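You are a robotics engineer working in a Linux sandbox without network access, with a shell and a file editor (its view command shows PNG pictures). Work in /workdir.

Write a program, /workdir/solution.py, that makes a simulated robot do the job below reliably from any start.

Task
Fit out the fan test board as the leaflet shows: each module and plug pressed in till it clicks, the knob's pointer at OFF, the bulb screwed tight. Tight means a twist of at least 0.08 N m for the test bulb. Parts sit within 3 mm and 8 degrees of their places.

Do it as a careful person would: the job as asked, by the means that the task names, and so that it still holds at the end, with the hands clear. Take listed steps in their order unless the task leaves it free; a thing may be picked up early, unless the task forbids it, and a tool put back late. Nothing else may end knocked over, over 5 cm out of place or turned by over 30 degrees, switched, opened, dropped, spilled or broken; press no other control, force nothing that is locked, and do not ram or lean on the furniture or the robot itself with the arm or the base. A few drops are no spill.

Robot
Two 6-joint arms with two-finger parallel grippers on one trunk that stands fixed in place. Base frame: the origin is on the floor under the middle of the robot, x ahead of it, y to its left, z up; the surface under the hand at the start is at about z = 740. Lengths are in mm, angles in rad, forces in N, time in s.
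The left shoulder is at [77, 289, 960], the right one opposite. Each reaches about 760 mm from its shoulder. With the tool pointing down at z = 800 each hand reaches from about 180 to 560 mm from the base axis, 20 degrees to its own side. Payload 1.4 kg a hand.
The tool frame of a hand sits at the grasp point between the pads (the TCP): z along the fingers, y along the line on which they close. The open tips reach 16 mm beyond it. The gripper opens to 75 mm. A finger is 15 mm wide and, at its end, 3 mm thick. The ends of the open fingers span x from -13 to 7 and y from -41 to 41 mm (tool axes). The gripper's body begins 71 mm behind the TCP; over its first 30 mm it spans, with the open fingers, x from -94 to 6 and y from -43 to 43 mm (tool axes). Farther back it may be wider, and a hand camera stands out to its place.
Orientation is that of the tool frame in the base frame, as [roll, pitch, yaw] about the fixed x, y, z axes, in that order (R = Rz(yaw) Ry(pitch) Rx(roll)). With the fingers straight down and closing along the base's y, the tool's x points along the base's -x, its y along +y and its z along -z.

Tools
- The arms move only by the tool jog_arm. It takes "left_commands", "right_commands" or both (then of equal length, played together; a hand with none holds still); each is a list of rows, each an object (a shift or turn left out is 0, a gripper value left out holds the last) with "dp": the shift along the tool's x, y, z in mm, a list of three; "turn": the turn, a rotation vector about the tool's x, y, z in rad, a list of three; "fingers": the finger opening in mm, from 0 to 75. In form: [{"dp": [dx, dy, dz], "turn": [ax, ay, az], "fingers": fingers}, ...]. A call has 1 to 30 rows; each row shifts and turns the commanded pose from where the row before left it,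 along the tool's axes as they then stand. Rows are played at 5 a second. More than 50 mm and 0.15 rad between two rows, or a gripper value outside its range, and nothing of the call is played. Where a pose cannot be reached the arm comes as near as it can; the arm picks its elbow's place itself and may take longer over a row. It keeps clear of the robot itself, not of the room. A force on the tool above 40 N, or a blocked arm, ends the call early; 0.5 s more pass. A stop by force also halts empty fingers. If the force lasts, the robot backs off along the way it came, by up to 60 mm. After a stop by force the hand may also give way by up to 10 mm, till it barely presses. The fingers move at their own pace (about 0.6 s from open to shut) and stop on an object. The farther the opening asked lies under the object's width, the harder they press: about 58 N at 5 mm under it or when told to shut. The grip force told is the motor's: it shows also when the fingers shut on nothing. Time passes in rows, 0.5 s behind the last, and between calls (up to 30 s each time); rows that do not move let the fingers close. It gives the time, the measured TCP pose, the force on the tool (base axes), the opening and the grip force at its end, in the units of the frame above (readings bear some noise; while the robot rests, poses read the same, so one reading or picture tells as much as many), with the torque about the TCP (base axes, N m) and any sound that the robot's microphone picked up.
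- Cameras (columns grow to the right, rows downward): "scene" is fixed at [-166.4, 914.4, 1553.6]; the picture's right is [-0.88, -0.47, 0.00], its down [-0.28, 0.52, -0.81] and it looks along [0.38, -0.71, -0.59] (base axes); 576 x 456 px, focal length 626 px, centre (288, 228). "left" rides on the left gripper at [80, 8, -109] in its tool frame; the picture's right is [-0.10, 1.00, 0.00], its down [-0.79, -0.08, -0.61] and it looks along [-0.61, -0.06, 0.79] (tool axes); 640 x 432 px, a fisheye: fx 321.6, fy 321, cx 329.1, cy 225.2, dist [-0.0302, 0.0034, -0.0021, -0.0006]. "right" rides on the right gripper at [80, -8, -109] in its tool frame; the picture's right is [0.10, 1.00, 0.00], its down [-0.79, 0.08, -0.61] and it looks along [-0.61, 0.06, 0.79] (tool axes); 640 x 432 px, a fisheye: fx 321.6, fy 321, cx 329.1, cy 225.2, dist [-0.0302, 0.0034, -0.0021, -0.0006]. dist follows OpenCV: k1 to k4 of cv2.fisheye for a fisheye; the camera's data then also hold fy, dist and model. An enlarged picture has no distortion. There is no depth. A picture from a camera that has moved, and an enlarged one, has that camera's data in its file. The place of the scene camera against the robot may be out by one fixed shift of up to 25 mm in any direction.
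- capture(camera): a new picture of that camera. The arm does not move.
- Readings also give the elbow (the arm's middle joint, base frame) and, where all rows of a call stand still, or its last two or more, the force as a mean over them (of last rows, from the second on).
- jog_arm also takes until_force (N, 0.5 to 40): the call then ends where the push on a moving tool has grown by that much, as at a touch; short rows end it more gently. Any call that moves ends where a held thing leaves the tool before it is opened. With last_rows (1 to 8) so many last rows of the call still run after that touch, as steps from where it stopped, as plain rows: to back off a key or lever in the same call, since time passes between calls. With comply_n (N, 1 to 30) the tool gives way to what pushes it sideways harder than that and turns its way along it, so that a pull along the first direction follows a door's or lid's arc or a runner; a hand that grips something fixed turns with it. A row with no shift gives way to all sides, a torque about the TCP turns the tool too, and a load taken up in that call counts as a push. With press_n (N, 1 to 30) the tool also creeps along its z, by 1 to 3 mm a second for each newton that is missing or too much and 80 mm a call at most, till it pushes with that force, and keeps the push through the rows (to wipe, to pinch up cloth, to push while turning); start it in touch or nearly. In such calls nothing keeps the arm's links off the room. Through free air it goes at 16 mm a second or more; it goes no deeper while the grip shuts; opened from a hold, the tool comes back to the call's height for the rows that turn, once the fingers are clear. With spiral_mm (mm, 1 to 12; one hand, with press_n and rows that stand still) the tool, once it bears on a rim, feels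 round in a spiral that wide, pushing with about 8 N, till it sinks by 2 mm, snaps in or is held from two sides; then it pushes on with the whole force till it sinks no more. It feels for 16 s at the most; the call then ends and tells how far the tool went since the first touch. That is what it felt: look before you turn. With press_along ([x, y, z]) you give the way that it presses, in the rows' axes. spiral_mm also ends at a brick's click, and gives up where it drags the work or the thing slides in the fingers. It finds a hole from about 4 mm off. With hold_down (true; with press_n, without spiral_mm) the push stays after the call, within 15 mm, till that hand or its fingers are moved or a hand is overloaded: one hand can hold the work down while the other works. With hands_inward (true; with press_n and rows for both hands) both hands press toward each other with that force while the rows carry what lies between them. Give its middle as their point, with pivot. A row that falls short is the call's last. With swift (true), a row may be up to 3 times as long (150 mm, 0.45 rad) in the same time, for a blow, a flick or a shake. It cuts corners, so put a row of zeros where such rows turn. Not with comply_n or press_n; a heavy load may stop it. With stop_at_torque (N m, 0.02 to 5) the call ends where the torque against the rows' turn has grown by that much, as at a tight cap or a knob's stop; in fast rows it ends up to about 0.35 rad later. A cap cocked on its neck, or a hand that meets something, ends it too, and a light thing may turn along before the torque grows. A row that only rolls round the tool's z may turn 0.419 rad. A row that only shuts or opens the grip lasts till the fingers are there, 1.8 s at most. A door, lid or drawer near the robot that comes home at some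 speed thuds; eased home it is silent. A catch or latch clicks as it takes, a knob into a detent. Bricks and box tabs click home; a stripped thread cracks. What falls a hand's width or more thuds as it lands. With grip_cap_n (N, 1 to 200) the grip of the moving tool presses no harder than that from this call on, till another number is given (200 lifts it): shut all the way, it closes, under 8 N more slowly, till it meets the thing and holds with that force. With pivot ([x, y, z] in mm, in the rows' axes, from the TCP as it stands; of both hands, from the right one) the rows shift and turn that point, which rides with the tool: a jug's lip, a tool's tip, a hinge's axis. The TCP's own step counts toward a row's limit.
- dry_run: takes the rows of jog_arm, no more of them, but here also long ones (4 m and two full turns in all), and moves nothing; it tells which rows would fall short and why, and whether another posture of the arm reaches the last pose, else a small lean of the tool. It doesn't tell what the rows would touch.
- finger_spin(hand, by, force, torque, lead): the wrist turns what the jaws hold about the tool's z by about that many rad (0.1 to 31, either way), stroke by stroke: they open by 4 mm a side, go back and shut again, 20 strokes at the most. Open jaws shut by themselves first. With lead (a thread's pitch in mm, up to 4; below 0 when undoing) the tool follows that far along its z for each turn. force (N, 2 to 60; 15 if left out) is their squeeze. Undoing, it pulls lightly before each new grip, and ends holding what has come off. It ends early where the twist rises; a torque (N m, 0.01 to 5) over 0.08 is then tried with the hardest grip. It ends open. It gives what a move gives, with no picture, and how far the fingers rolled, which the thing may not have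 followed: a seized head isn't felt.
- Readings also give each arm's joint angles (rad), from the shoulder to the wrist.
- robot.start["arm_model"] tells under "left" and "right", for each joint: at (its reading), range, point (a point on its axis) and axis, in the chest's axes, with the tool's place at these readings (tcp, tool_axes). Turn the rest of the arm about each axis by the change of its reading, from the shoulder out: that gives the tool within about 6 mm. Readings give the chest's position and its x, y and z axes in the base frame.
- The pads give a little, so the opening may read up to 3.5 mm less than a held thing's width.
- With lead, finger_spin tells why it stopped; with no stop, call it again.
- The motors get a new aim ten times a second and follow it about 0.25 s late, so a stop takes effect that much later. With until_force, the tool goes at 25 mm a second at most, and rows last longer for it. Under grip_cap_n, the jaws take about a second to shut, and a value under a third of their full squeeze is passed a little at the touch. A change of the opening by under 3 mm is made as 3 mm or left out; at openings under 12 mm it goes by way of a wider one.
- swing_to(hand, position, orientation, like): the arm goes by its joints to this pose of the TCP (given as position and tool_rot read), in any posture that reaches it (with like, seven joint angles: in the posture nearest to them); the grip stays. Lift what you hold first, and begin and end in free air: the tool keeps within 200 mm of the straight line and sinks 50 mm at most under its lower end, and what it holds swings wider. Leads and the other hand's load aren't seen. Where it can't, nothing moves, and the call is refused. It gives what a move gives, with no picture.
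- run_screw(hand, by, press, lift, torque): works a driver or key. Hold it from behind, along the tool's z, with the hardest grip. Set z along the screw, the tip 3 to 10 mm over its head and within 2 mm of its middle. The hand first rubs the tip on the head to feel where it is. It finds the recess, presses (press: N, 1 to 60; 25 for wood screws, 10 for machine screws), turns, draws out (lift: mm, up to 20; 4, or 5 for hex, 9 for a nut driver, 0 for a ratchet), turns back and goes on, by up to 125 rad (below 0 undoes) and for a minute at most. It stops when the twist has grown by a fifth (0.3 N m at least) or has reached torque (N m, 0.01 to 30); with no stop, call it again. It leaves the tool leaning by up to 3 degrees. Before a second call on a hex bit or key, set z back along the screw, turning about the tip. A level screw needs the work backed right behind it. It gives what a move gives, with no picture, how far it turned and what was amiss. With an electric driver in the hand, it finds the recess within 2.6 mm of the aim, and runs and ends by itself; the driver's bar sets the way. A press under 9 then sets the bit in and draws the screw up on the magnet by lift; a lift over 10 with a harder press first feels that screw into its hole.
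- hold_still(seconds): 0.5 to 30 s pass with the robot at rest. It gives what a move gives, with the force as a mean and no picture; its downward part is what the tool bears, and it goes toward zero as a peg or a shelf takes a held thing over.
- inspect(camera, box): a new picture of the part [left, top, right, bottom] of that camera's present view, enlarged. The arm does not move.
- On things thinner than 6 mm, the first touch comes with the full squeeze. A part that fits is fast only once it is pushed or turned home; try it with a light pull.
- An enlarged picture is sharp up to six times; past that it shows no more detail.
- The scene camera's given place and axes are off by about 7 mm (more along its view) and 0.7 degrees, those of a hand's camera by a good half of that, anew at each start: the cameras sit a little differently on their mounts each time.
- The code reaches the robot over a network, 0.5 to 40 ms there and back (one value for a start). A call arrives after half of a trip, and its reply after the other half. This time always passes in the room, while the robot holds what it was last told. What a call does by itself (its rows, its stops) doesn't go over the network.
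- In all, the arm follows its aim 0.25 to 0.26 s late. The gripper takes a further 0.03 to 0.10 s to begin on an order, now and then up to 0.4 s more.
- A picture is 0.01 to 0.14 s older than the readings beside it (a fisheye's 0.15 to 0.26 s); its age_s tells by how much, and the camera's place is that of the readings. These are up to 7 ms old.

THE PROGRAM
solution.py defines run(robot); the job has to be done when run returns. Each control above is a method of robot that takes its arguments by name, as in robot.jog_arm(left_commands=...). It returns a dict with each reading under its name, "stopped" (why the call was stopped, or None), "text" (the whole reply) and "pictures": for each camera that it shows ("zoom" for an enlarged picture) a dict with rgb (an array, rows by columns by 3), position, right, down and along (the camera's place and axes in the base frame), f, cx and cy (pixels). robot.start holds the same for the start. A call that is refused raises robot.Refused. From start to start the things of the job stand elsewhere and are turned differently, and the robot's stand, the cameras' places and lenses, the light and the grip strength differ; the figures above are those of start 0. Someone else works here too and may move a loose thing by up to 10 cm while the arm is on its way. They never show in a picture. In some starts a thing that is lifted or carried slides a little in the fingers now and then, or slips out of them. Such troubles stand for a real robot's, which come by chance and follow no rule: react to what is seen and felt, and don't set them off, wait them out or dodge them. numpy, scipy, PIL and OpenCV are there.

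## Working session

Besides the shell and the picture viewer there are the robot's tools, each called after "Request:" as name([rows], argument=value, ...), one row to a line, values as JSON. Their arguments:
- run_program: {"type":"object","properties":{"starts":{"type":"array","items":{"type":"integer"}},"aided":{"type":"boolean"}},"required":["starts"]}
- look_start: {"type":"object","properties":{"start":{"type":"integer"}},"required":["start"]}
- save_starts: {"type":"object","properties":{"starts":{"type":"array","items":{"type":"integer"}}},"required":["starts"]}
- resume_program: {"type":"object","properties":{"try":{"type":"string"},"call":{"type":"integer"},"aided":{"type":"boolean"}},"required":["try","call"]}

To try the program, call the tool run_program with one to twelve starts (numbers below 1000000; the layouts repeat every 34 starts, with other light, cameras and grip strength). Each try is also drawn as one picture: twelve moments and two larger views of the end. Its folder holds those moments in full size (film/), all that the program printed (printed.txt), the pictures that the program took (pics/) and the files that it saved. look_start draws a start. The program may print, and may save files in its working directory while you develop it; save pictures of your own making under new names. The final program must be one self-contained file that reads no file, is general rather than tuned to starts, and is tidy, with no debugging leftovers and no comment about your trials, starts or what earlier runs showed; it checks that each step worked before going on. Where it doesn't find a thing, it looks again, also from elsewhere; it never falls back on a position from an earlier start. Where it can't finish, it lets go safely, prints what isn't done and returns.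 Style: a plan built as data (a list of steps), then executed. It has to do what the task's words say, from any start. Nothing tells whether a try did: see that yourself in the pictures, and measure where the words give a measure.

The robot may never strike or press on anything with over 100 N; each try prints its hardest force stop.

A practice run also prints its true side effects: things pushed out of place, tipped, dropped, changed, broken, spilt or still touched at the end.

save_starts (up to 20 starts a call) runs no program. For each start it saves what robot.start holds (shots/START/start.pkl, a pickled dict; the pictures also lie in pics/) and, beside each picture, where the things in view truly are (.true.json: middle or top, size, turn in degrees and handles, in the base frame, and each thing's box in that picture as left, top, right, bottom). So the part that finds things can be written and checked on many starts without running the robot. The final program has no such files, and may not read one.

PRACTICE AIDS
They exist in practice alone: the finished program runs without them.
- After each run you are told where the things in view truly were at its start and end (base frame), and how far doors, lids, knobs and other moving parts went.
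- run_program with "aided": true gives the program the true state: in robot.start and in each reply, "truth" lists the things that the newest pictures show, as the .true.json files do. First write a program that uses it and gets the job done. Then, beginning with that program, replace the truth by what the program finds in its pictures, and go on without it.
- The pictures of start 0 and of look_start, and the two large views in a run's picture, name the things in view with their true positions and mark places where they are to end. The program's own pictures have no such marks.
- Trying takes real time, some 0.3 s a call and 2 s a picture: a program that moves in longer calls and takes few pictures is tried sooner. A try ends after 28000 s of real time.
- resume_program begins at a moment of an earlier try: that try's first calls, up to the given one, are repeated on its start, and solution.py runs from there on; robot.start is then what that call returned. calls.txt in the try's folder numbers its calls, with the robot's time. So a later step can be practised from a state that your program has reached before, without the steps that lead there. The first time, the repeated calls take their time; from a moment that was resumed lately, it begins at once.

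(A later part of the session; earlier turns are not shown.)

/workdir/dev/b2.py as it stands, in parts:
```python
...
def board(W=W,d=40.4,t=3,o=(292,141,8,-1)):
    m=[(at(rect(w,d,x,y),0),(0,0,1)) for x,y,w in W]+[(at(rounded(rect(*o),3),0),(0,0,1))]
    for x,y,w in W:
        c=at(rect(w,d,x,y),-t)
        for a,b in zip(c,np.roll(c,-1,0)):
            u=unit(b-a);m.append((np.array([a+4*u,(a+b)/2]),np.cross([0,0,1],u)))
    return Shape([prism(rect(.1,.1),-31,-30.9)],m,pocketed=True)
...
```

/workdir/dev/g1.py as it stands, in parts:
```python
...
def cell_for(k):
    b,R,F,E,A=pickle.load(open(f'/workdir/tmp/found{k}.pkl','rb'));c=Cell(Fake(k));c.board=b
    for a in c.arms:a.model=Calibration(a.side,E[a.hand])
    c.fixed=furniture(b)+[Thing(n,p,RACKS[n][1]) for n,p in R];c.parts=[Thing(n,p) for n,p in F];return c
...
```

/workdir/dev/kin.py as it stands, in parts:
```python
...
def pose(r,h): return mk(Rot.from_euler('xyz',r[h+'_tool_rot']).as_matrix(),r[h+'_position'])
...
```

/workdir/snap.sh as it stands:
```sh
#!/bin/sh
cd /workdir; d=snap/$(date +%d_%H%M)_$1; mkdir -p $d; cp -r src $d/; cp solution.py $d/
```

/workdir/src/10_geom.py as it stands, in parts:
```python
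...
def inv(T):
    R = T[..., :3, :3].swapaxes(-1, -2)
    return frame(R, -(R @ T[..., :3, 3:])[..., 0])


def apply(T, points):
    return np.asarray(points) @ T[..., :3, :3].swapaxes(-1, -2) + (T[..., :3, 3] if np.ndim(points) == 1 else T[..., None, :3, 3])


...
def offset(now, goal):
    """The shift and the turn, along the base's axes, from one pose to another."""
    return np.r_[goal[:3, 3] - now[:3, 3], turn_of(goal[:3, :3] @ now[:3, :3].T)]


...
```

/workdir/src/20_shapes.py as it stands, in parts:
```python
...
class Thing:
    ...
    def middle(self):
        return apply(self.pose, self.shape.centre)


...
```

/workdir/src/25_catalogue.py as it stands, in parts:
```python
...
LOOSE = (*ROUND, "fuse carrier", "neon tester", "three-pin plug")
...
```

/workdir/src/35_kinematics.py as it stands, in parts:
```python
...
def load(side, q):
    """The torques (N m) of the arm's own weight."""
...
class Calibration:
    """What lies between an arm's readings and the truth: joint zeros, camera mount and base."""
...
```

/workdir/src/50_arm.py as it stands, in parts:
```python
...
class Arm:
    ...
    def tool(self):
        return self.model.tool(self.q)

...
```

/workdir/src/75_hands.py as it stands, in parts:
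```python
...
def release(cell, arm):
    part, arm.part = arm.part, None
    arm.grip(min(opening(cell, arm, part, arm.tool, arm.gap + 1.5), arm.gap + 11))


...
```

```bash
cd /workdir && grep -v " reg " runs/020_start0/printed.txt | sed -n 14,150p | cut -c1-130; echo; grep -v " reg \| held " runs/020_start8/printed.txt | cut -c1-200
```

```text
  31 leaned [ -0.59   1.   -14.84   0.84   1.56  -0.22]
  35 F 12 [-0.43  0.22  1.43  0.21 -0.02 -0.3 ] [0.7, 0.2, 8.6] []
  36 F 19 [-0.13  0.04  0.66  0.24 -0.14 -0.35] [1.2, 0.7, 16.3] ['snap']
  37 in seat 0.74 shown 0.69 [ 0.01 -0.14 -0.09 -0.1   0.03  0.14]
  40 ===== 11 bulb
  40 left sweep 0.2675179849200471 tot 1.4190863442759674
  40 right sweep 0.9846139813192815 tot 1.8855420058536694
  40 bulb left cost 1.4 45@-44 > 45@14 True
  45 locate 0.66 shown 0.78 [ 1.01 -0.84 -3.98 -0.58  0.38  4.52]
  45 bulb left cost 1.4 45@-32 > 45@14 True
  49 locate 0.63 shown 0.70 [-0.06  0.55  0.17  0.73  0.62 -3.03]
  55 at grip [-0.38  0.91  0.52  0.38  0.17  0.14] 59.8 44.0
  58 held 0.69 shown 0.86 [-0.85  0.85  1.7  -1.03 -1.69 -2.03]
  58 grip force 57.9 42.3
  63 held 0.67 shown 0.85 [ 0.19  0.03 -0.08  1.08  0.65  1.41]
  63 seen [ 0.2   0.05 16.12 -0.01  0.59 -1.79]
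  70 settled 6.2 [ 0.33  1.71  1.08 -0.61  0.31  0.09]
  70 held 0.70 shown 0.84 [-0.26 -0.07  0.49  3.41  0.03  3.33]
  70 seen [ 0.33  1.66  0.36 -0.79  0.4  -4.71]
  75 settled 0.9 [-0.18 -0.29  0.11 -0.17  0.19 -0.16]
  75 held 0.71 shown 0.85 [ 0.11  0.11 -0.17 -1.56  0.23 -1.49]
  75 seen [ 0.01 -0.12  0.48 -0.13  0.36  6.98]
  81 settled 0.7 [-0.1   0.07  0.42 -0.02 -0.04 -0.09]
  81 held 0.70 shown 0.82 [-0.08 -0.01  0.14  1.56 -0.04  1.51]
  81 seen [ 0.1   0.09  0.29 -0.06 -0.09 -7.27]
  88 settled 0.9 [ 0.15  0.18 -0.43  0.02  0.12  0.09]
  88 held 0.72 shown 0.85 [ 0.23  0.01 -0.36 -1.13  0.11 -0.99]
  88 seen [-0.68 -0.37 -0.25  0.12  0.29  6.54]
  96 settled 1.0 [ 0.1   0.19  0.77 -0.56  0.32 -0.04]
  96 held 0.74 shown 0.82 [-0.24  0.    0.3   1.16 -0.23  1.1 ]
  96 seen [ 0.9   0.39  0.95 -0.59 -0.   -1.6 ]
 101 settled 1.6 [-0.26 -0.14  0.77 -0.84 -0.17 -0.35]
 101 held 0.73 shown 0.85 [ 0.08 -0.09  0.08 -2.3   0.2  -2.46]
 101 seen [-0.19 -0.2   0.9  -0.96 -0.02  3.04]
 105 settled 0.9 [-0.16  0.39 -1.54  0.39 -0.09  0.02]
 105 held 0.63 shown 0.85 [-0.7   0.23  0.57  0.13 -0.94  0.42]
 105 seen [ 0.61  1.36 -1.84  0.82 -0.88 -5.37]
 114 settled 2.8 [-0.62  0.39  0.75  0.08  0.16 -0.03]
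 114 held 0.72 shown 0.82 [ 0.96 -0.14 -0.94  0.67  1.3   0.64]
 114 seen [-1.53 -0.88  0.97 -0.38  1.38 -1.  ]
 119 settled 1.0 [-0.22  0.29  0.01 -0.44  0.98  0.05]
 119 held 0.72 shown 0.82 [-0.27  0.    0.29  0.21 -0.29  0.29]
 119 seen [-0.06  0.48  0.06 -0.22  0.75  4.7 ]
 127 settled 0.9 [ 0.06  0.19  0.43 -0.63  0.23 -0.1 ]
 127 held 0.70 shown 0.82 [-0.01 -0.11 -0.01  1.33 -0.1   0.99]
 127 seen [-0.32  0.28  0.13 -0.85  0.13 -1.72]
 129 settled 1.0 [ 0.09 -0.46  1.04 -0.93 -0.59 -0.15]
 130 landed [-0.14 -0.26 -3.   -0.56  0.13 -0.14]
 132 leaned [ 0.02  0.34 -3.99 -0.44  0.11 -0.14]
 133 down [-0.04  0.37  7.55 -0.31  0.18 -0.31] ['snap', 'pop']
 134 down [-0.    0.32  7.59 -0.31  0.16 -0.32] ['snap', 'pop']
 136 gripped 0.62 foot [ 0.01 -0.36  6.73] tilt [-0.3  0.6]
 147 stroke 0 [-0.37 -1.02 -0.05  0.03 -0.1  -0.18] grip 18.0 43.0 []
 147 turned 0.72 foot [-0.05 -0.17  6.56] tilt [-0.3 -0.3]
 154 free 0.68 foot [ 0.17 -0.33  5.71] tilt [-0.2  0.5]
 160 gripped 0.71 foot [-0.12 -0.01  6.07] tilt [ 0.3 -0.3]
 171 stroke 1 [-0.15 -1.09 -0.52  0.16  0.19 -0.09] grip 14.8 43.0 ['snap']
 171 turned 0.72 foot [ 0.35 -0.12  5.56] tilt [-1.3 -0.6]
 178 free 0.73 foot [-0.15 -0.23  5.19] tilt [0.1 0.5]
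 184 gripped 0.75 foot [ 0.01 -0.12  5.27] tilt [0.  0.1]
 195 stroke 2 [-0.16 -1.27 -0.41  0.12  0.21 -0.13] grip 16.4 43.0 ['snap']
 195 turned 0.75 foot [ 0.07 -0.2   4.85] tilt [-0.5 -0.3]
 202 free 0.75 foot [ 0.1  -0.33  4.36] tilt [-0.2  0.9]
 204 gripped 0.71 foot [-0.22 -0.08  4.47] tilt [0.4 0.3]
 215 stroke 3 [-0.11 -0.93 -0.33 -0.05  0.07 -0.01] grip 13.0 43.4 ['snap']
 215 turned 0.76 foot [-0.09 -0.37  4.07] tilt [-0.1  0. ]
 223 free 0.74 foot [ 0.06 -0.33  3.63] tilt [-0.1  0.9]
 227 gripped 0.71 foot [ 0.11 -0.2   3.75] tilt [-0.1  0.3]
 238 stroke 4 [ 0.03 -0.97 -0.28  0.06  0.13 -0.27] grip 15.6 43.0 ['snap']
 238 turned 0.74 foot [-0.06 -0.12  3.21] tilt [-0.  -0.3]
 246 free 0.73 foot [ 0.06 -0.24  2.91] tilt [-0.1  0.5]
 248 gripped 0.72 foot [ 0.01 -0.11  3.  ] tilt [ 0.1 -0.1]
 259 stroke 5 [ 0.2  -1.51 -0.28 -0.07  0.08 -0.23] grip 15.6 43.0 ['snap']
 259 turned 0.76 foot [-0.08 -0.24  2.48] tilt [-0.1 -0.2]
 266 free 0.77 foot [ 0.14 -0.14  2.2 ] tilt [-0.1  0.2]
 271 gripped 0.74 foot [0.01 0.11 2.33] tilt [ 0.3 -0.6]
 282 stroke 6 [ 0.42 -0.41  0.21  0.06  0.01  0.08] grip 14.8 43.0 ['snap']
 282 turned 0.76 foot [0.17 0.01 1.92] tilt [-1.  -0.9]
 290 free 0.74 foot [ 0.23 -0.3   1.41] tilt [-0.2  0.7]
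 293 gripped 0.73 foot [-0.11  0.06  1.56] tilt [ 0.5 -0.3]
 304 stroke 7 [ 0.08 -1.25 -0.06  0.08  0.2  -0.25] grip 15.2 43.0 ['snap']
 304 turned 0.76 foot [ 0.11 -0.08  1.14] tilt [-0.7 -0.6]
 311 free 0.73 foot [ 0.23 -0.37  0.6 ] tilt [-0.3  0.9]
 316 gripped 0.73 foot [0.09 0.11 0.8 ] tilt [ 0.1 -0.4]
 327 stroke 8 [ 0.52 -0.37 -0.43  0.19  0.17 -0.06] grip 15.8 43.0 ['snap']
 327 turned 0.78 foot [ 0.06 -0.16  0.34] tilt [-0.5 -0.4]
 334 free 0.75 foot [ 0.2  -0.31 -0.13] tilt [-0.2  0.9]
 336 gripped 0.72 foot [-0.02 -0.03  0.03] tilt [ 0.2 -0. ]
 348 stroke 9 [ 0.02 -0.09 -3.67  0.22  0.5   0.66] grip 7.6 43.4 ['snap']
 348 turned 0.78 foot [ 0.02 -0.07 -0.16] tilt [-0.3 -0.4]
 355 free 0.78 foot [ 0.19  0.03 -0.49] tilt [-0.2  0.1]
 360 gripped 0.73 foot [ 0.12  0.09 -0.44] tilt [ 0.  -0.3]
 371 stroke 10 [-3.59  5.62 -8.94  1.22  1.73  1.05] grip 5.6 43.4 ['snap', 'pop']
 371 turned 0.78 foot [-0.14 -0.03 -0.28] tilt [0.1 0.1]
 378 free 0.77 foot [-0.01  0.02 -0.49] tilt [0.1 0.3]
 381 gripped 0.69 foot [-0.11 -0.37 -0.64] tilt [-0.2  1.1]
 392 stroke 11 [-3.94  4.57 -8.1   0.69  2.16  0.89] grip 7.4 43.4 ['snap', 'pop', 'snap']
 392 turned 0.76 foot [-0.04  0.08 -0.29] tilt [-0.1 -0.2]
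 400 free 0.78 foot [ 0.15 -0.21 -0.5 ] tilt [-0.3  0.8]
 403 gripped 0.71 foot [-0.   -0.34 -0.59] tilt [-0.3  0.9]
 414 stroke 12 [-3.82  4.22 -8.12  0.85  1.86  0.83] grip 5.7 43.4 ['snap', 'pop', 'snap']
 414 turned 0.76 foot [ 0.04 -0.04 -0.25] tilt [-0.2 -0.1]
 422 free 0.81 foot [ 0.22 -0.2  -0.55] tilt [-0.4  0.9]
 427 gripped 0.70 foot [-0.06 -0.3  -0.59] tilt [-0.2  0.8]
 438 stroke 13 [-3.22  3.69 -8.37  0.75  1.46  0.67] grip 6.0 43.4 ['snap', 'pop', 'snap']
 438 turned 0.77 foot [-0.15 -0.08 -0.23] tilt [0.  0.1]
 445 free 0.81 foot [ 0.06  0.19 -0.48] tilt [-0.1  0.1]
 450 gripped 0.70 foot [-0.04 -0.36 -0.59] tilt [-0.2  1. ]
 461 stroke 14 [-3.51  4.75 -8.42  0.8   1.8   1.  ] grip 6.2 43.4 ['snap', 'pop', 'snap']
 461 turned 0.75 foot [-0.07  0.08 -0.29] tilt [-0.  -0.2]
 468 free 0.81 foot [ 0.13 -0.21 -0.53] tilt [-0.3  0.9]
 474 gripped 0.73 foot [-0.05 -0.24 -0.42] tilt [0.1 0.4]
 485 stroke 15 [-3.27  5.36 -8.75  0.75  1.6   0.92] grip 6.2 43.4 ['snap', 'pop', 'snap', 'pop']
 485 turned 0.75 foot [-0.14 -0.03 -0.18] tilt [-0.1 -0.1]
 492 free 0.82 foot [ 0.21 -0.03 -0.41] tilt [-0.3  0.4]
 496 gripped 0.73 foot [-0.17 -0.27 -0.5 ] tilt [0.1 0.6]
 507 stroke 16 [-4.11  4.87 -9.97  1.17  2.01  0.81] grip 5.9 43.4 ['snap', 'pop', 'snap', 'pop', 'snap']
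 507 turned 0.76 foot [-0.1  -0.01 -0.2 ] tilt [-0.1 -0.1]
 514 free 0.84 foot [ 0.23 -0.21 -0.48] tilt [-0.4  0.9]
 519 gripped 0.75 foot [-0.16 -0.23 -0.41] tilt [0.2 0.3]
 530 stroke 17 [ -3.69   6.12 -10.19   0.97   2.16   0.79] grip 5.1 43.4 ['snap', 'pop', 'snap', 'pop', 'snap']
 530 turned 0.73 foot [-0.07  0.23 -0.1 ] tilt [-0.3 -0.7]
 537 free 0.82 foot [ 0.21 -0.03 -0.4 ] tilt [-0.3  0.4]
 542 gripped 0.72 foot [-0.06 -0.32 -0.48] tilt [0.  0.8]
 553 stroke 18 [-3.34  3.83 -9.43  0.51  1.79  0.54] grip 5.4 43.4 ['snap', 'pop', 'snap', 'pop', 'snap']
 553 turned 0.75 foot [-0.04  0.04 -0.17] tilt [-0.3 -0.2]
 560 free 0.79 foot [ 0.02  0.17 -0.42] tilt [-0.1 -0. ]
 564 gripped 0.74 foot [-0.01 -0.06 -0.48] tilt [-0.1  0.3]
 575 stroke 19 [-3.18  3.7  -8.77  0.64  1.83  0.75] grip 5.5 43.4 ['snap', 'pop', 'snap', 'pop', 'snap']
 575 turned 0.74 foot [-0.04  0.08 -0.12] tilt [-0.4 -0.3]
 582 free 0.79 foot [ 0.06  0.17 -0.38] tilt [-0.1 -0.1]
 596 done 2
cpu 16.236612064

   2 ===== 3 three-pin socket
   2 three-pin socket left cost 1.6 37@52 > 37@0 True
   8 locate 0.87 shown 1.00 [-0.65  1.79 -0.43  0.52 -0.05 -0.  ]
  13 at grip [ 0.12  0.26  0.9   0.05 -0.04  0.14] 64.1 48.0
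  21 seen [-2.4  -3.33 20.73 -0.64  0.04  0.02]
  27 settled 0.9 [-0.33  0.07 -1.63  0.03 -0.37 -0.07]
  27 seen [ 0.87  1.04 -3.86  0.68 -0.05 -0.04]
  32 settled 0.7 [-0.36 -0.   -0.86  0.07  0.34  0.05]
  32 seen [ 0.01 -1.21  0.04 -0.04  0.15  0.09]
  35 settled 1.0 [-0.66  0.46 -1.67  0.29  0.25  0.18]
  35 seen [-1.81  0.36 -0.76  0.12  0.12 -0.02]
  37 settled 0.9 [-0.    0.28  0.02  0.12 -0.34  0.15]
  37 seen [ 0.07  0.41  0.17  0.08 -0.51  0.1 ]
  43 settled 2.0 [-1.51  1.54 -4.39  0.29 -0.16 -0.03]
  43 seen [-1.02  2.   -5.07  0.52 -0.01  0.02]
  49 settled 0.6 [-0.25  0.2  -0.28  0.05  0.08  0.  ]
  49 seen [-0.13  0.4  -1.31  0.17  0.37  0.22]
  49 settled 0.6 [-0.13  0.4  -1.31  0.17  0.37  0.22]
  50 landed [-0.22  0.58 -0.05  0.42  0.61  0.23]
  52 leaned [-2.11  1.81 -0.91  0.71  0.99  0.08]
  53 leaned [-3.42 -0.01 -0.77  0.58  0.9  -0.15]
  54 missed [-1.77  1.16 -0.46  0.36  0.32 -0.13]
  56 seen [-3.45  3.16 -2.13  0.73  1.24  0.06]
  62 settled 0.6 [-0.13  0.4  -1.4   0.43 -0.25  0.01]
  62 seen [-0.65  0.9  -2.3   0.56 -0.03  0.08]
  67 settled 4.3 [-1.17  1.55 -1.18  0.51 -0.12  0.09]
  67 seen [-0.88  0.58 -0.75  0.35 -0.34 -0.  ]
  71 settled 1.7 [ 0.12 -0.46 -0.26  0.12 -0.56 -0.01]
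  71 seen [-0.21 -0.24 -0.27  0.32 -0.38  0.03]
  71 settled 1.0 [-0.21 -0.24 -0.27  0.32 -0.38  0.03]
  73 landed [ 0.57 -0.87 -1.65  0.44 -0.26  0.03]
  74 leaned [-1.16 -2.33 -7.15 -0.01 -0.44  0.12]
  77 F 12 [-1.04 -1.58  0.68 -0.17 -0.13 -0.14] [0.8, -0.5, 10.0] []
  80 thrust 127.08725516716807 None ['snap']
  80 F 19 [-0.13  0.11 -0.93  0.03  0.05 -0.06] [-1.1, 0.8, 10.6] ['snap']
  81 in seat 0.66 shown 0.59 [ 0.05  0.11 -0.13 -0.23  0.2  -0.04]
  84 ===== 17 three-pin plug
  84 three-pin plug right cost 0.8 21@-1 > 22@0 True
  94 locate 0.82 shown 0.96 [ 0.71  2.34  0.53  0.83 -1.4  -0.07]
  97 at grip [-1.14  0.81 -0.75 -0.14  0.15  0.17] 52.1 38.0
 106 seen [-0.69 -0.94 15.86  0.22  0.1  -0.16]
 112 settled 3.5 [ 1.39  0.53  1.21  0.56 -0.2  -0.1 ]
 112 seen [ 1.1   0.66  1.    0.58 -0.27 -0.26]
 116 settled 2.2 [-0.46 -0.14  0.65  0.41  0.05 -0.27]
 116 seen [-0.34  0.13  0.98  0.42 -0.02 -0.52]
 118 settled 0.9 [ 0.64  0.09  1.19  0.27 -0.22  0.1 ]
 119 landed [ 0.08 -0.31 -0.96 -0.06  0.43  0.09]
 120 leaned [ 0.14  1.1  -0.57  0.07  0.27  0.22]
 121 leaned [ 0.5   0.71 -6.17  0.1   0.39 -0.1 ]
 124 F 12 [ 0.49  0.48  5.89  0.34  0.11 -0.5 ] [1.5, 1.5, 11.7] []
 126 F 19 [-0.98  1.06  0.08  0.15  0.46 -0.38] [0.7, -0.6, 17.0] ['snap']
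 127 in seat 0.76 shown 0.57 [ 0.1  -0.02  0.41  0.09  0.43  0.  ]
 130 ===== 1 capacitor socket
 130 capacitor socket left cost 0.8 12@-92 > 14@-89 True
 140 locate 0.93 shown 1.00 [-2.87 -3.63  0.93 -2.83  2.68 -0.16]
 144 at grip [ 0.37 -0.19  0.58  0.03 -0.06 -0.19] 60.7 44.0
 152 seen [ 0.04 -0.3  19.68 -0.   -0.94 -0.01]
 158 settled 3.1 [-1.25  0.74 -1.14 -0.12  0.45  0.09]
 158 seen [ 0.75 -0.57  1.75 -0.31  0.21  0.1 ]
 158 settled 0.9 [ 0.75 -0.57  1.75 -0.31  0.21  0.1 ]
 160 landed [-0.28  0.2  -7.51  0.22  1.19  0.12]
 161 leaned [-0.63 -1.24 -9.01  0.17  1.2  -0.03]
 164 F 12 [-0.18 -1.59  1.05 -0.47 -0.04 -0.08] [5.4, -2.7, 11.4] []
 165 F 19 [ 0.07 -1.75  0.41 -0.45 -0.18 -0.11] [3.2, -2.0, 16.8] ['snap']
 166 in seat 0.90 shown 0.67 [ 0.06 -0.09 -0.25  0.19  0.08 -0.04]
 170 ===== 14 capacitor
 170 capacitor right cost 5.6 15@-25 > 16@39 False
 182 locate 0.73 shown 1.00 [-0.73  1.6  -2.44  0.91 -3.19  0.11]
 188 at grip [ 0.69 -0.55 -0.35 -0.2  -0.14 -0.01] 40.1 24.0
 202 put [ 0.73 -0.82 -1.59  0.33 -0.22  0.06]
 205 TROUBLE no way to take the capacitor
 210 done 3
cpu 9.40556205
```

```bash
cd /workdir && python3 - <<'EOF'
from dev.lib import *
L=pickle.load(open('runs/020_start0/log.pkl','rb'));C=L['calls'];M=Calibration(1,L['errors']['left'])
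for n,c in enumerate(C):
    r=c['reply']
    if r.get('heard'):
        print(n,C[n-1]['reply']['time_s'],r['time_s'],r['heard'],'gap',C[n-1]['reply']['left_grip_width'],r['left_grip_width'],r['left_wrist_force'],'moved',offset(M.tool(C[n-1]['q']),M.tool(c['q']))[:3].round(1),[l for l in r['text'].split('\n') if 'heard' in l])
for n,c in enumerate(C):
    r=c['reply']
    if 127<r['time_s']<137: print(r['time_s'],M.tool(c['q'])[:3,3],r['left_wrist_force'],r.get('heard'))
EOF
```

```text
22 34.6 35.8 snap gap 33.9 33.9 [1.2, 0.7, 16.3] moved [ 0.2 -0.2 -0.8] ['heard: snap']
84 131.5 132.7 pop gap 42.3 42.3 [1.9, -1.2, 7.0] moved [ 0.  -0.1 -2.5] ['heard: pop']
90 146.9 147.9 snap gap 43.0 59.8 [-0.1, -1.2, -1.6] moved [-0.1 -0.4  0.1] ['heard: snap']
152 359.6 365.2 pop gap 43.0 43.8 [2.7, -3.9, 1.2] moved [-3.4  4.3 -4.2] ['heard: pop']
154 370.6 371.7 snap gap 43.4 60.5 [3.3, -0.6, -1.3] moved [-0.2 -0.4  0.5] ['heard: snap']
185 474.1 479.7 pop gap 43.4 43.8 [0.7, -1.6, 4.9] moved [-2.5  4.  -4.3] ['heard: pop']
187 485.0 486.2 snap gap 43.4 60.5 [1.6, -0.6, -1.1] moved [0.5 1.2 0.1] ['heard: snap']
127.2 [508.56 127.25 867.56] [0.8, -1.2, -0.7] None
128.8 [508.28 126.42 868.4 ] [-0.6, 1.2, -1.1] None
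130.4 [507.61 126.84 860.43] [-0.8, 1.2, -0.8] None
131.5 [507.75 127.31 859.44] [2.7, -1.5, 2.9] None
132.7 [507.75 127.23 856.98] [1.9, -1.2, 7.0] pop
133.8 [507.78 127.18 857.02] [2.1, -1.3, 6.8] None
135.0 [507.3  125.89 856.49] [0.9, 0.0, -1.5] None
136.2 [507.61 126.76 856.38] [-0.1, -0.4, -0.5] None
```

View /workdir/runs/020_start0/film.png

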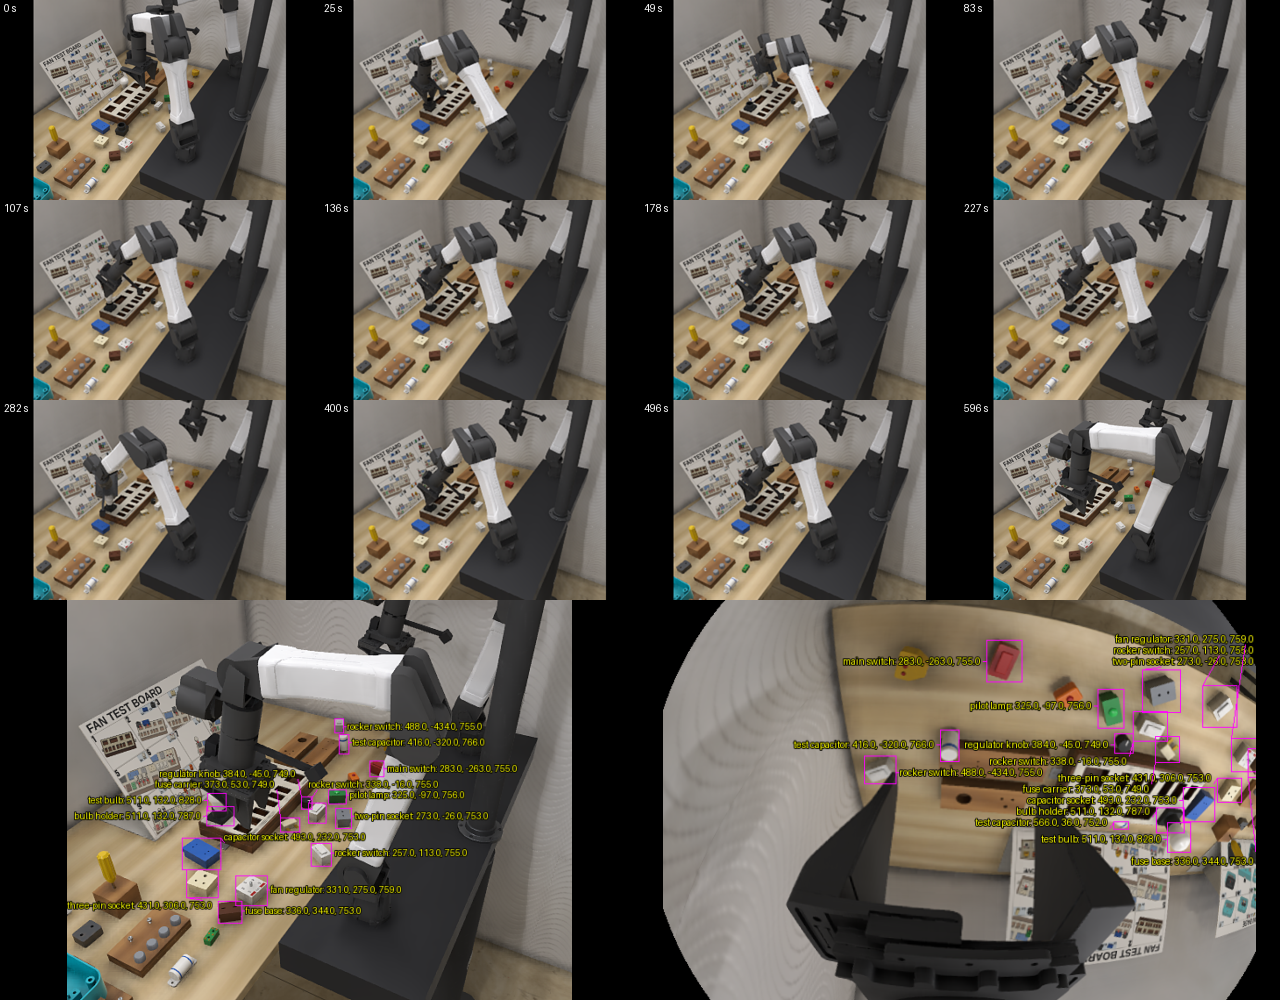

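```bash
cd /workdir && ./snap.sh before_prospects
python3 - <<'EOF'
from dev.g1 import *
for k in (0,1,5,6,7,8,9,10,12,15,18):
    c=cell_for(k);print(k,c.board[:2,3].round(),' '.join('%s(%d,%d,z%d,t%d)'%(p.kind[:4],*apply(inv(c.board),p.middle)[:2],p.middle[2],np.degrees(np.arccos(min(1,p.pose[2,2])))) for p in c.parts if p.kind in LOOSE))
EOF
cat dev/g4.py dev/g3.py | head -60
```

```text
0 [478.  24.] thre(400,-178,z759,t1) fuse(-22,-101,z747,t81) bulb(106,98,z780,t0) capa(347,-59,z768,t5) neon(200,-161,z758,t0) knob(72,-92,z748,t0) capa(-8,90,z751,t89)
1 [518. -27.] capa(171,-158,z753,t88) neon(429,16,z758,t0) capa(108,-138,z751,t91) fuse(189,-64,z748,t89) thre(457,-62,z760,t1) bulb(305,-119,z779,t2) knob(368,-125,z749,t0)
5 [460.  77.] capa(427,-29,z753,t86) fuse(334,-184,z747,t91) capa(120,-223,z753,t90) neon(323,-107,z760,t0) bulb(288,139,z760,t78) thre(394,156,z760,t0) knob(405,-208,z748,t1)
6 [480. -17.] thre(397,-210,z760,t2) knob(427,41,z748,t0) bulb(179,42,z778,t3) neon(355,-39,z762,t0) fuse(267,-203,z746,t89) capa(222,-156,z752,t90) capa(89,97,z751,t87)
7 [577.  34.] neon(184,-120,z756,t6) thre(190,83,z759,t0) fuse(57,-245,z747,t90) bulb(334,62,z785,t0) capa(250,-164,z751,t89) capa(40,104,z752,t89) knob(235,-123,z749,t0)
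8 [476.  30.] knob(44,-176,z748,t0) bulb(315,41,z785,t0) neon(466,-152,z756,t0) capa(357,-103,z752,t90) fuse(-37,102,z748,t97) thre(397,98,z760,t1) capa(377,58,z752,t84)
9 [476.  83.] knob(446,60,z749,t0) fuse(399,-102,z748,t93) capa(342,-85,z752,t87) bulb(283,145,z779,t0) thre(-56,-126,z760,t0) neon(320,256,z759,t0) capa(344,13,z753,t89)
10 [524.  85.] knob(223,-214,z749,t1) fuse(441,-4,z747,t88) neon(431,-123,z758,t0) bulb(349,66,z785,t0) capa(448,-65,z753,t89) thre(187,-32,z757,t9) capa(128,-120,z752,t87)
12 [521. -19.] fuse(394,8,z748,t89) bulb(408,83,z780,t0) neon(286,-141,z758,t0) knob(341,-112,z749,t0) thre(279,145,z760,t0) capa(188,-122,z751,t87) capa(158,-216,z752,t89)
15 [578.  29.] fuse(47,-124,z746,t90) neon(343,-193,z760,t1) capa(110,-214,z751,t89) knob(441,81,z748,t0) thre(442,-78,z759,t1) capa(153,115,z753,t90) bulb(273,154,z780,t1)
18 [474.   7.] fuse(201,-150,z747,t89) bulb(436,41,z757,t74) thre(434,-182,z759,t0) knob(351,-133,z749,t0) neon(281,-105,z758,t1) capa(51,-136,z751,t90) capa(277,-213,z754,t88)
from dev.g1 import *
def plan_view(c,title='',hand=None,sc=.62):
    im=np.full((int(600*sc),int(900*sc),3),255,np.uint8)
    px=lambda P:(np.c_[apply(inv(c.board),P)[:,0]+370,330-apply(inv(c.board),P)[:,1]]*sc).astype(np.int32)
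    for t in c.fixed+c.parts:
        if t.kind in('table',):continue
        col=(200,200,200) if t in c.fixed else tuple(int(x) for x in np.clip(np.array(LOOKS[t.kind][0][:3][::-1])*LOOKS[t.kind][0][3]*140,0,255))
        h=cv2.convexHull(px(apply(t.pose,t.shape.corners)));cv2.fillConvexPoly(im,h,col);cv2.polylines(im,[h],True,(0,0,0))
    for t in c.parts:
        u=px(t.middle[None])[0];cv2.putText(im,''.join(w[0] for w in t.kind.replace('-',' ').split()) if ' ' in t.kind else t.kind[:3],(int(u[0])+8,int(u[1])-8),0,.4,(0,0,200))
    for s in(1,-1):
        for r in(480,600): cv2.polylines(im,[px(at(circle(r,60,300*s,90),740))],True,(0,180,0) if s>0 else (255,100,0))
    cv2.putText(im,title,(5,18),0,.6,(0,0,0));return im
if __name__=='__main__':
    mont([plan_view(cell_for(int(k)),k) for k in sys.argv[1:]],'tmp/m.png',3)
from dev.g1 import *
def best(c,arm,part,T,widths,rise,seated):
    lean=np.arccos(np.clip(-T[...,2,2],-1,1));ok=(lean<1.25)&(abs(T[...,2,1])<(.05 if seated else .36))&np.isfinite(widths)
    T=T[ok];w=widths[ok]
    if not len(T): return 'nocand'
    q=arm.model.joints(T);qa=arm.model.joints(shift(z=rise)@T);g=np.isfinite(q).all(1);g2=g&np.isfinite(qa).all(1)
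    if not g2.any():return 'ik%d/0'%g.sum()
    T,w,q=T[g2],w[g2],q[g2];C,r=arm_balls(arm.model,q,w+(4 if seated else 8));th=[t for t in c.fixed+c.parts if t is not part]
    F=np.array([clearance(C[:,r==0],0,[t]) for t in th]);B=np.array([clearance(C[:,r>0],r[r>0],[t]) for t in th])
    i=np.argmax(np.minimum(F.min(0),B.min(0)-2))
    return '%s f%.1f %s b%.0f %s'%(desc(T[i]),F[:,i].min(),th[F[:,i].argmin()].kind[:9],B[:,i].min(),th[B[:,i].argmin()].kind[:7])
if __name__=='__main__':
  for k in [int(a) for a in sys.argv[1:]]:
    c=cell_for(k);done=[];print('==',k,c.board[:2,3].round())
    for s in PLAN:
        seat=Seat(c.board@shift(s.x,s.y,s.z),s.depth)
        for part in [p for p in c.parts if p.kind==s.kind and p not in done][:1]:
            tools,widths,costs=grasps(part.kind);widths=np.where(np.isfinite(costs),widths,np.inf)
            P=[np.isfinite(grip_costs(c,a,part,part.pose@tools,widths,45,False)).sum() for a in c.arms]
            S=[np.isfinite(grip_costs(c,a,part,seat.pose@tools,widths,seat.depth+22,True)).sum() for a in c.arms]
            loc=inv(c.board)@part.pose
            if not sum(P): print(' PICK',s.kind,apply(inv(c.board),part.middle)[:2].round(),'yaw %.0f up %.1f'%(np.degrees(heading(loc[:3,0])),loc[2,2]),'|',' | '.join(best(c,a,part,part.pose@tools,widths,45,False) for a in c.arms))
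            if not sum(S): print(' SEAT',s.kind,'|',' | '.join(best(c,a,part,seat.pose@tools,widths,seat.depth+22,True) for a in c.arms))
            part.pose=seat.pose;done.append(part)
```

```bash
cd /workdir && wc -l src/*.py dev/*.py | tail -60
```

```text
    19 dev/e6.py
    18 dev/err.py
    35 dev/err2.py
    35 dev/err2b.py
    43 dev/err3.py
    43 dev/err3b.py
    50 dev/err4.py
    15 dev/err5.py
     7 dev/f1.py
    15 dev/f2.py
    17 dev/fake.py
    20 dev/g1.py
    22 dev/g2.py
    24 dev/g3.py
    15 dev/g4.py
     8 dev/h1.py
    10 dev/j1.py
    10 dev/j2.py
    16 dev/j3.py
    21 dev/j4.py
     9 dev/j5.py
    14 dev/j6.py
    18 dev/k1.py
    19 dev/k2.py
    17 dev/k3.py
    15 dev/k4.py
    64 dev/kin.py
    36 dev/lib.py
    22 dev/m1.py
    82 dev/n1.py
    10 dev/n2.py
    17 dev/o1.py
    22 dev/o2.py
    14 dev/o3.py
    13 dev/o4.py
    20 dev/p1.py
    14 dev/p2.py
    20 dev/p3.py
    29 dev/p4.py
    20 dev/p5.py
    57 dev/quads.py
     9 dev/r1.py
    30 dev/rect.py
    33 dev/t_log.py
    81 dev/t_survey.py
    63 dev/t_x1.py
    38 dev/t_x2.py
    24 dev/t_x3.py
    22 dev/t_x4.py
    72 dev/t_x5.py
    49 dev/t_x6.py
    23 dev/t_x7.py
    20 dev/v1.py
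    10 dev/v2.py
    15 dev/w1.py
    13 dev/w2.py
    14 dev/w3.py
    33 dev/w4.py
    17 dev/x1.py
  3547 total
```

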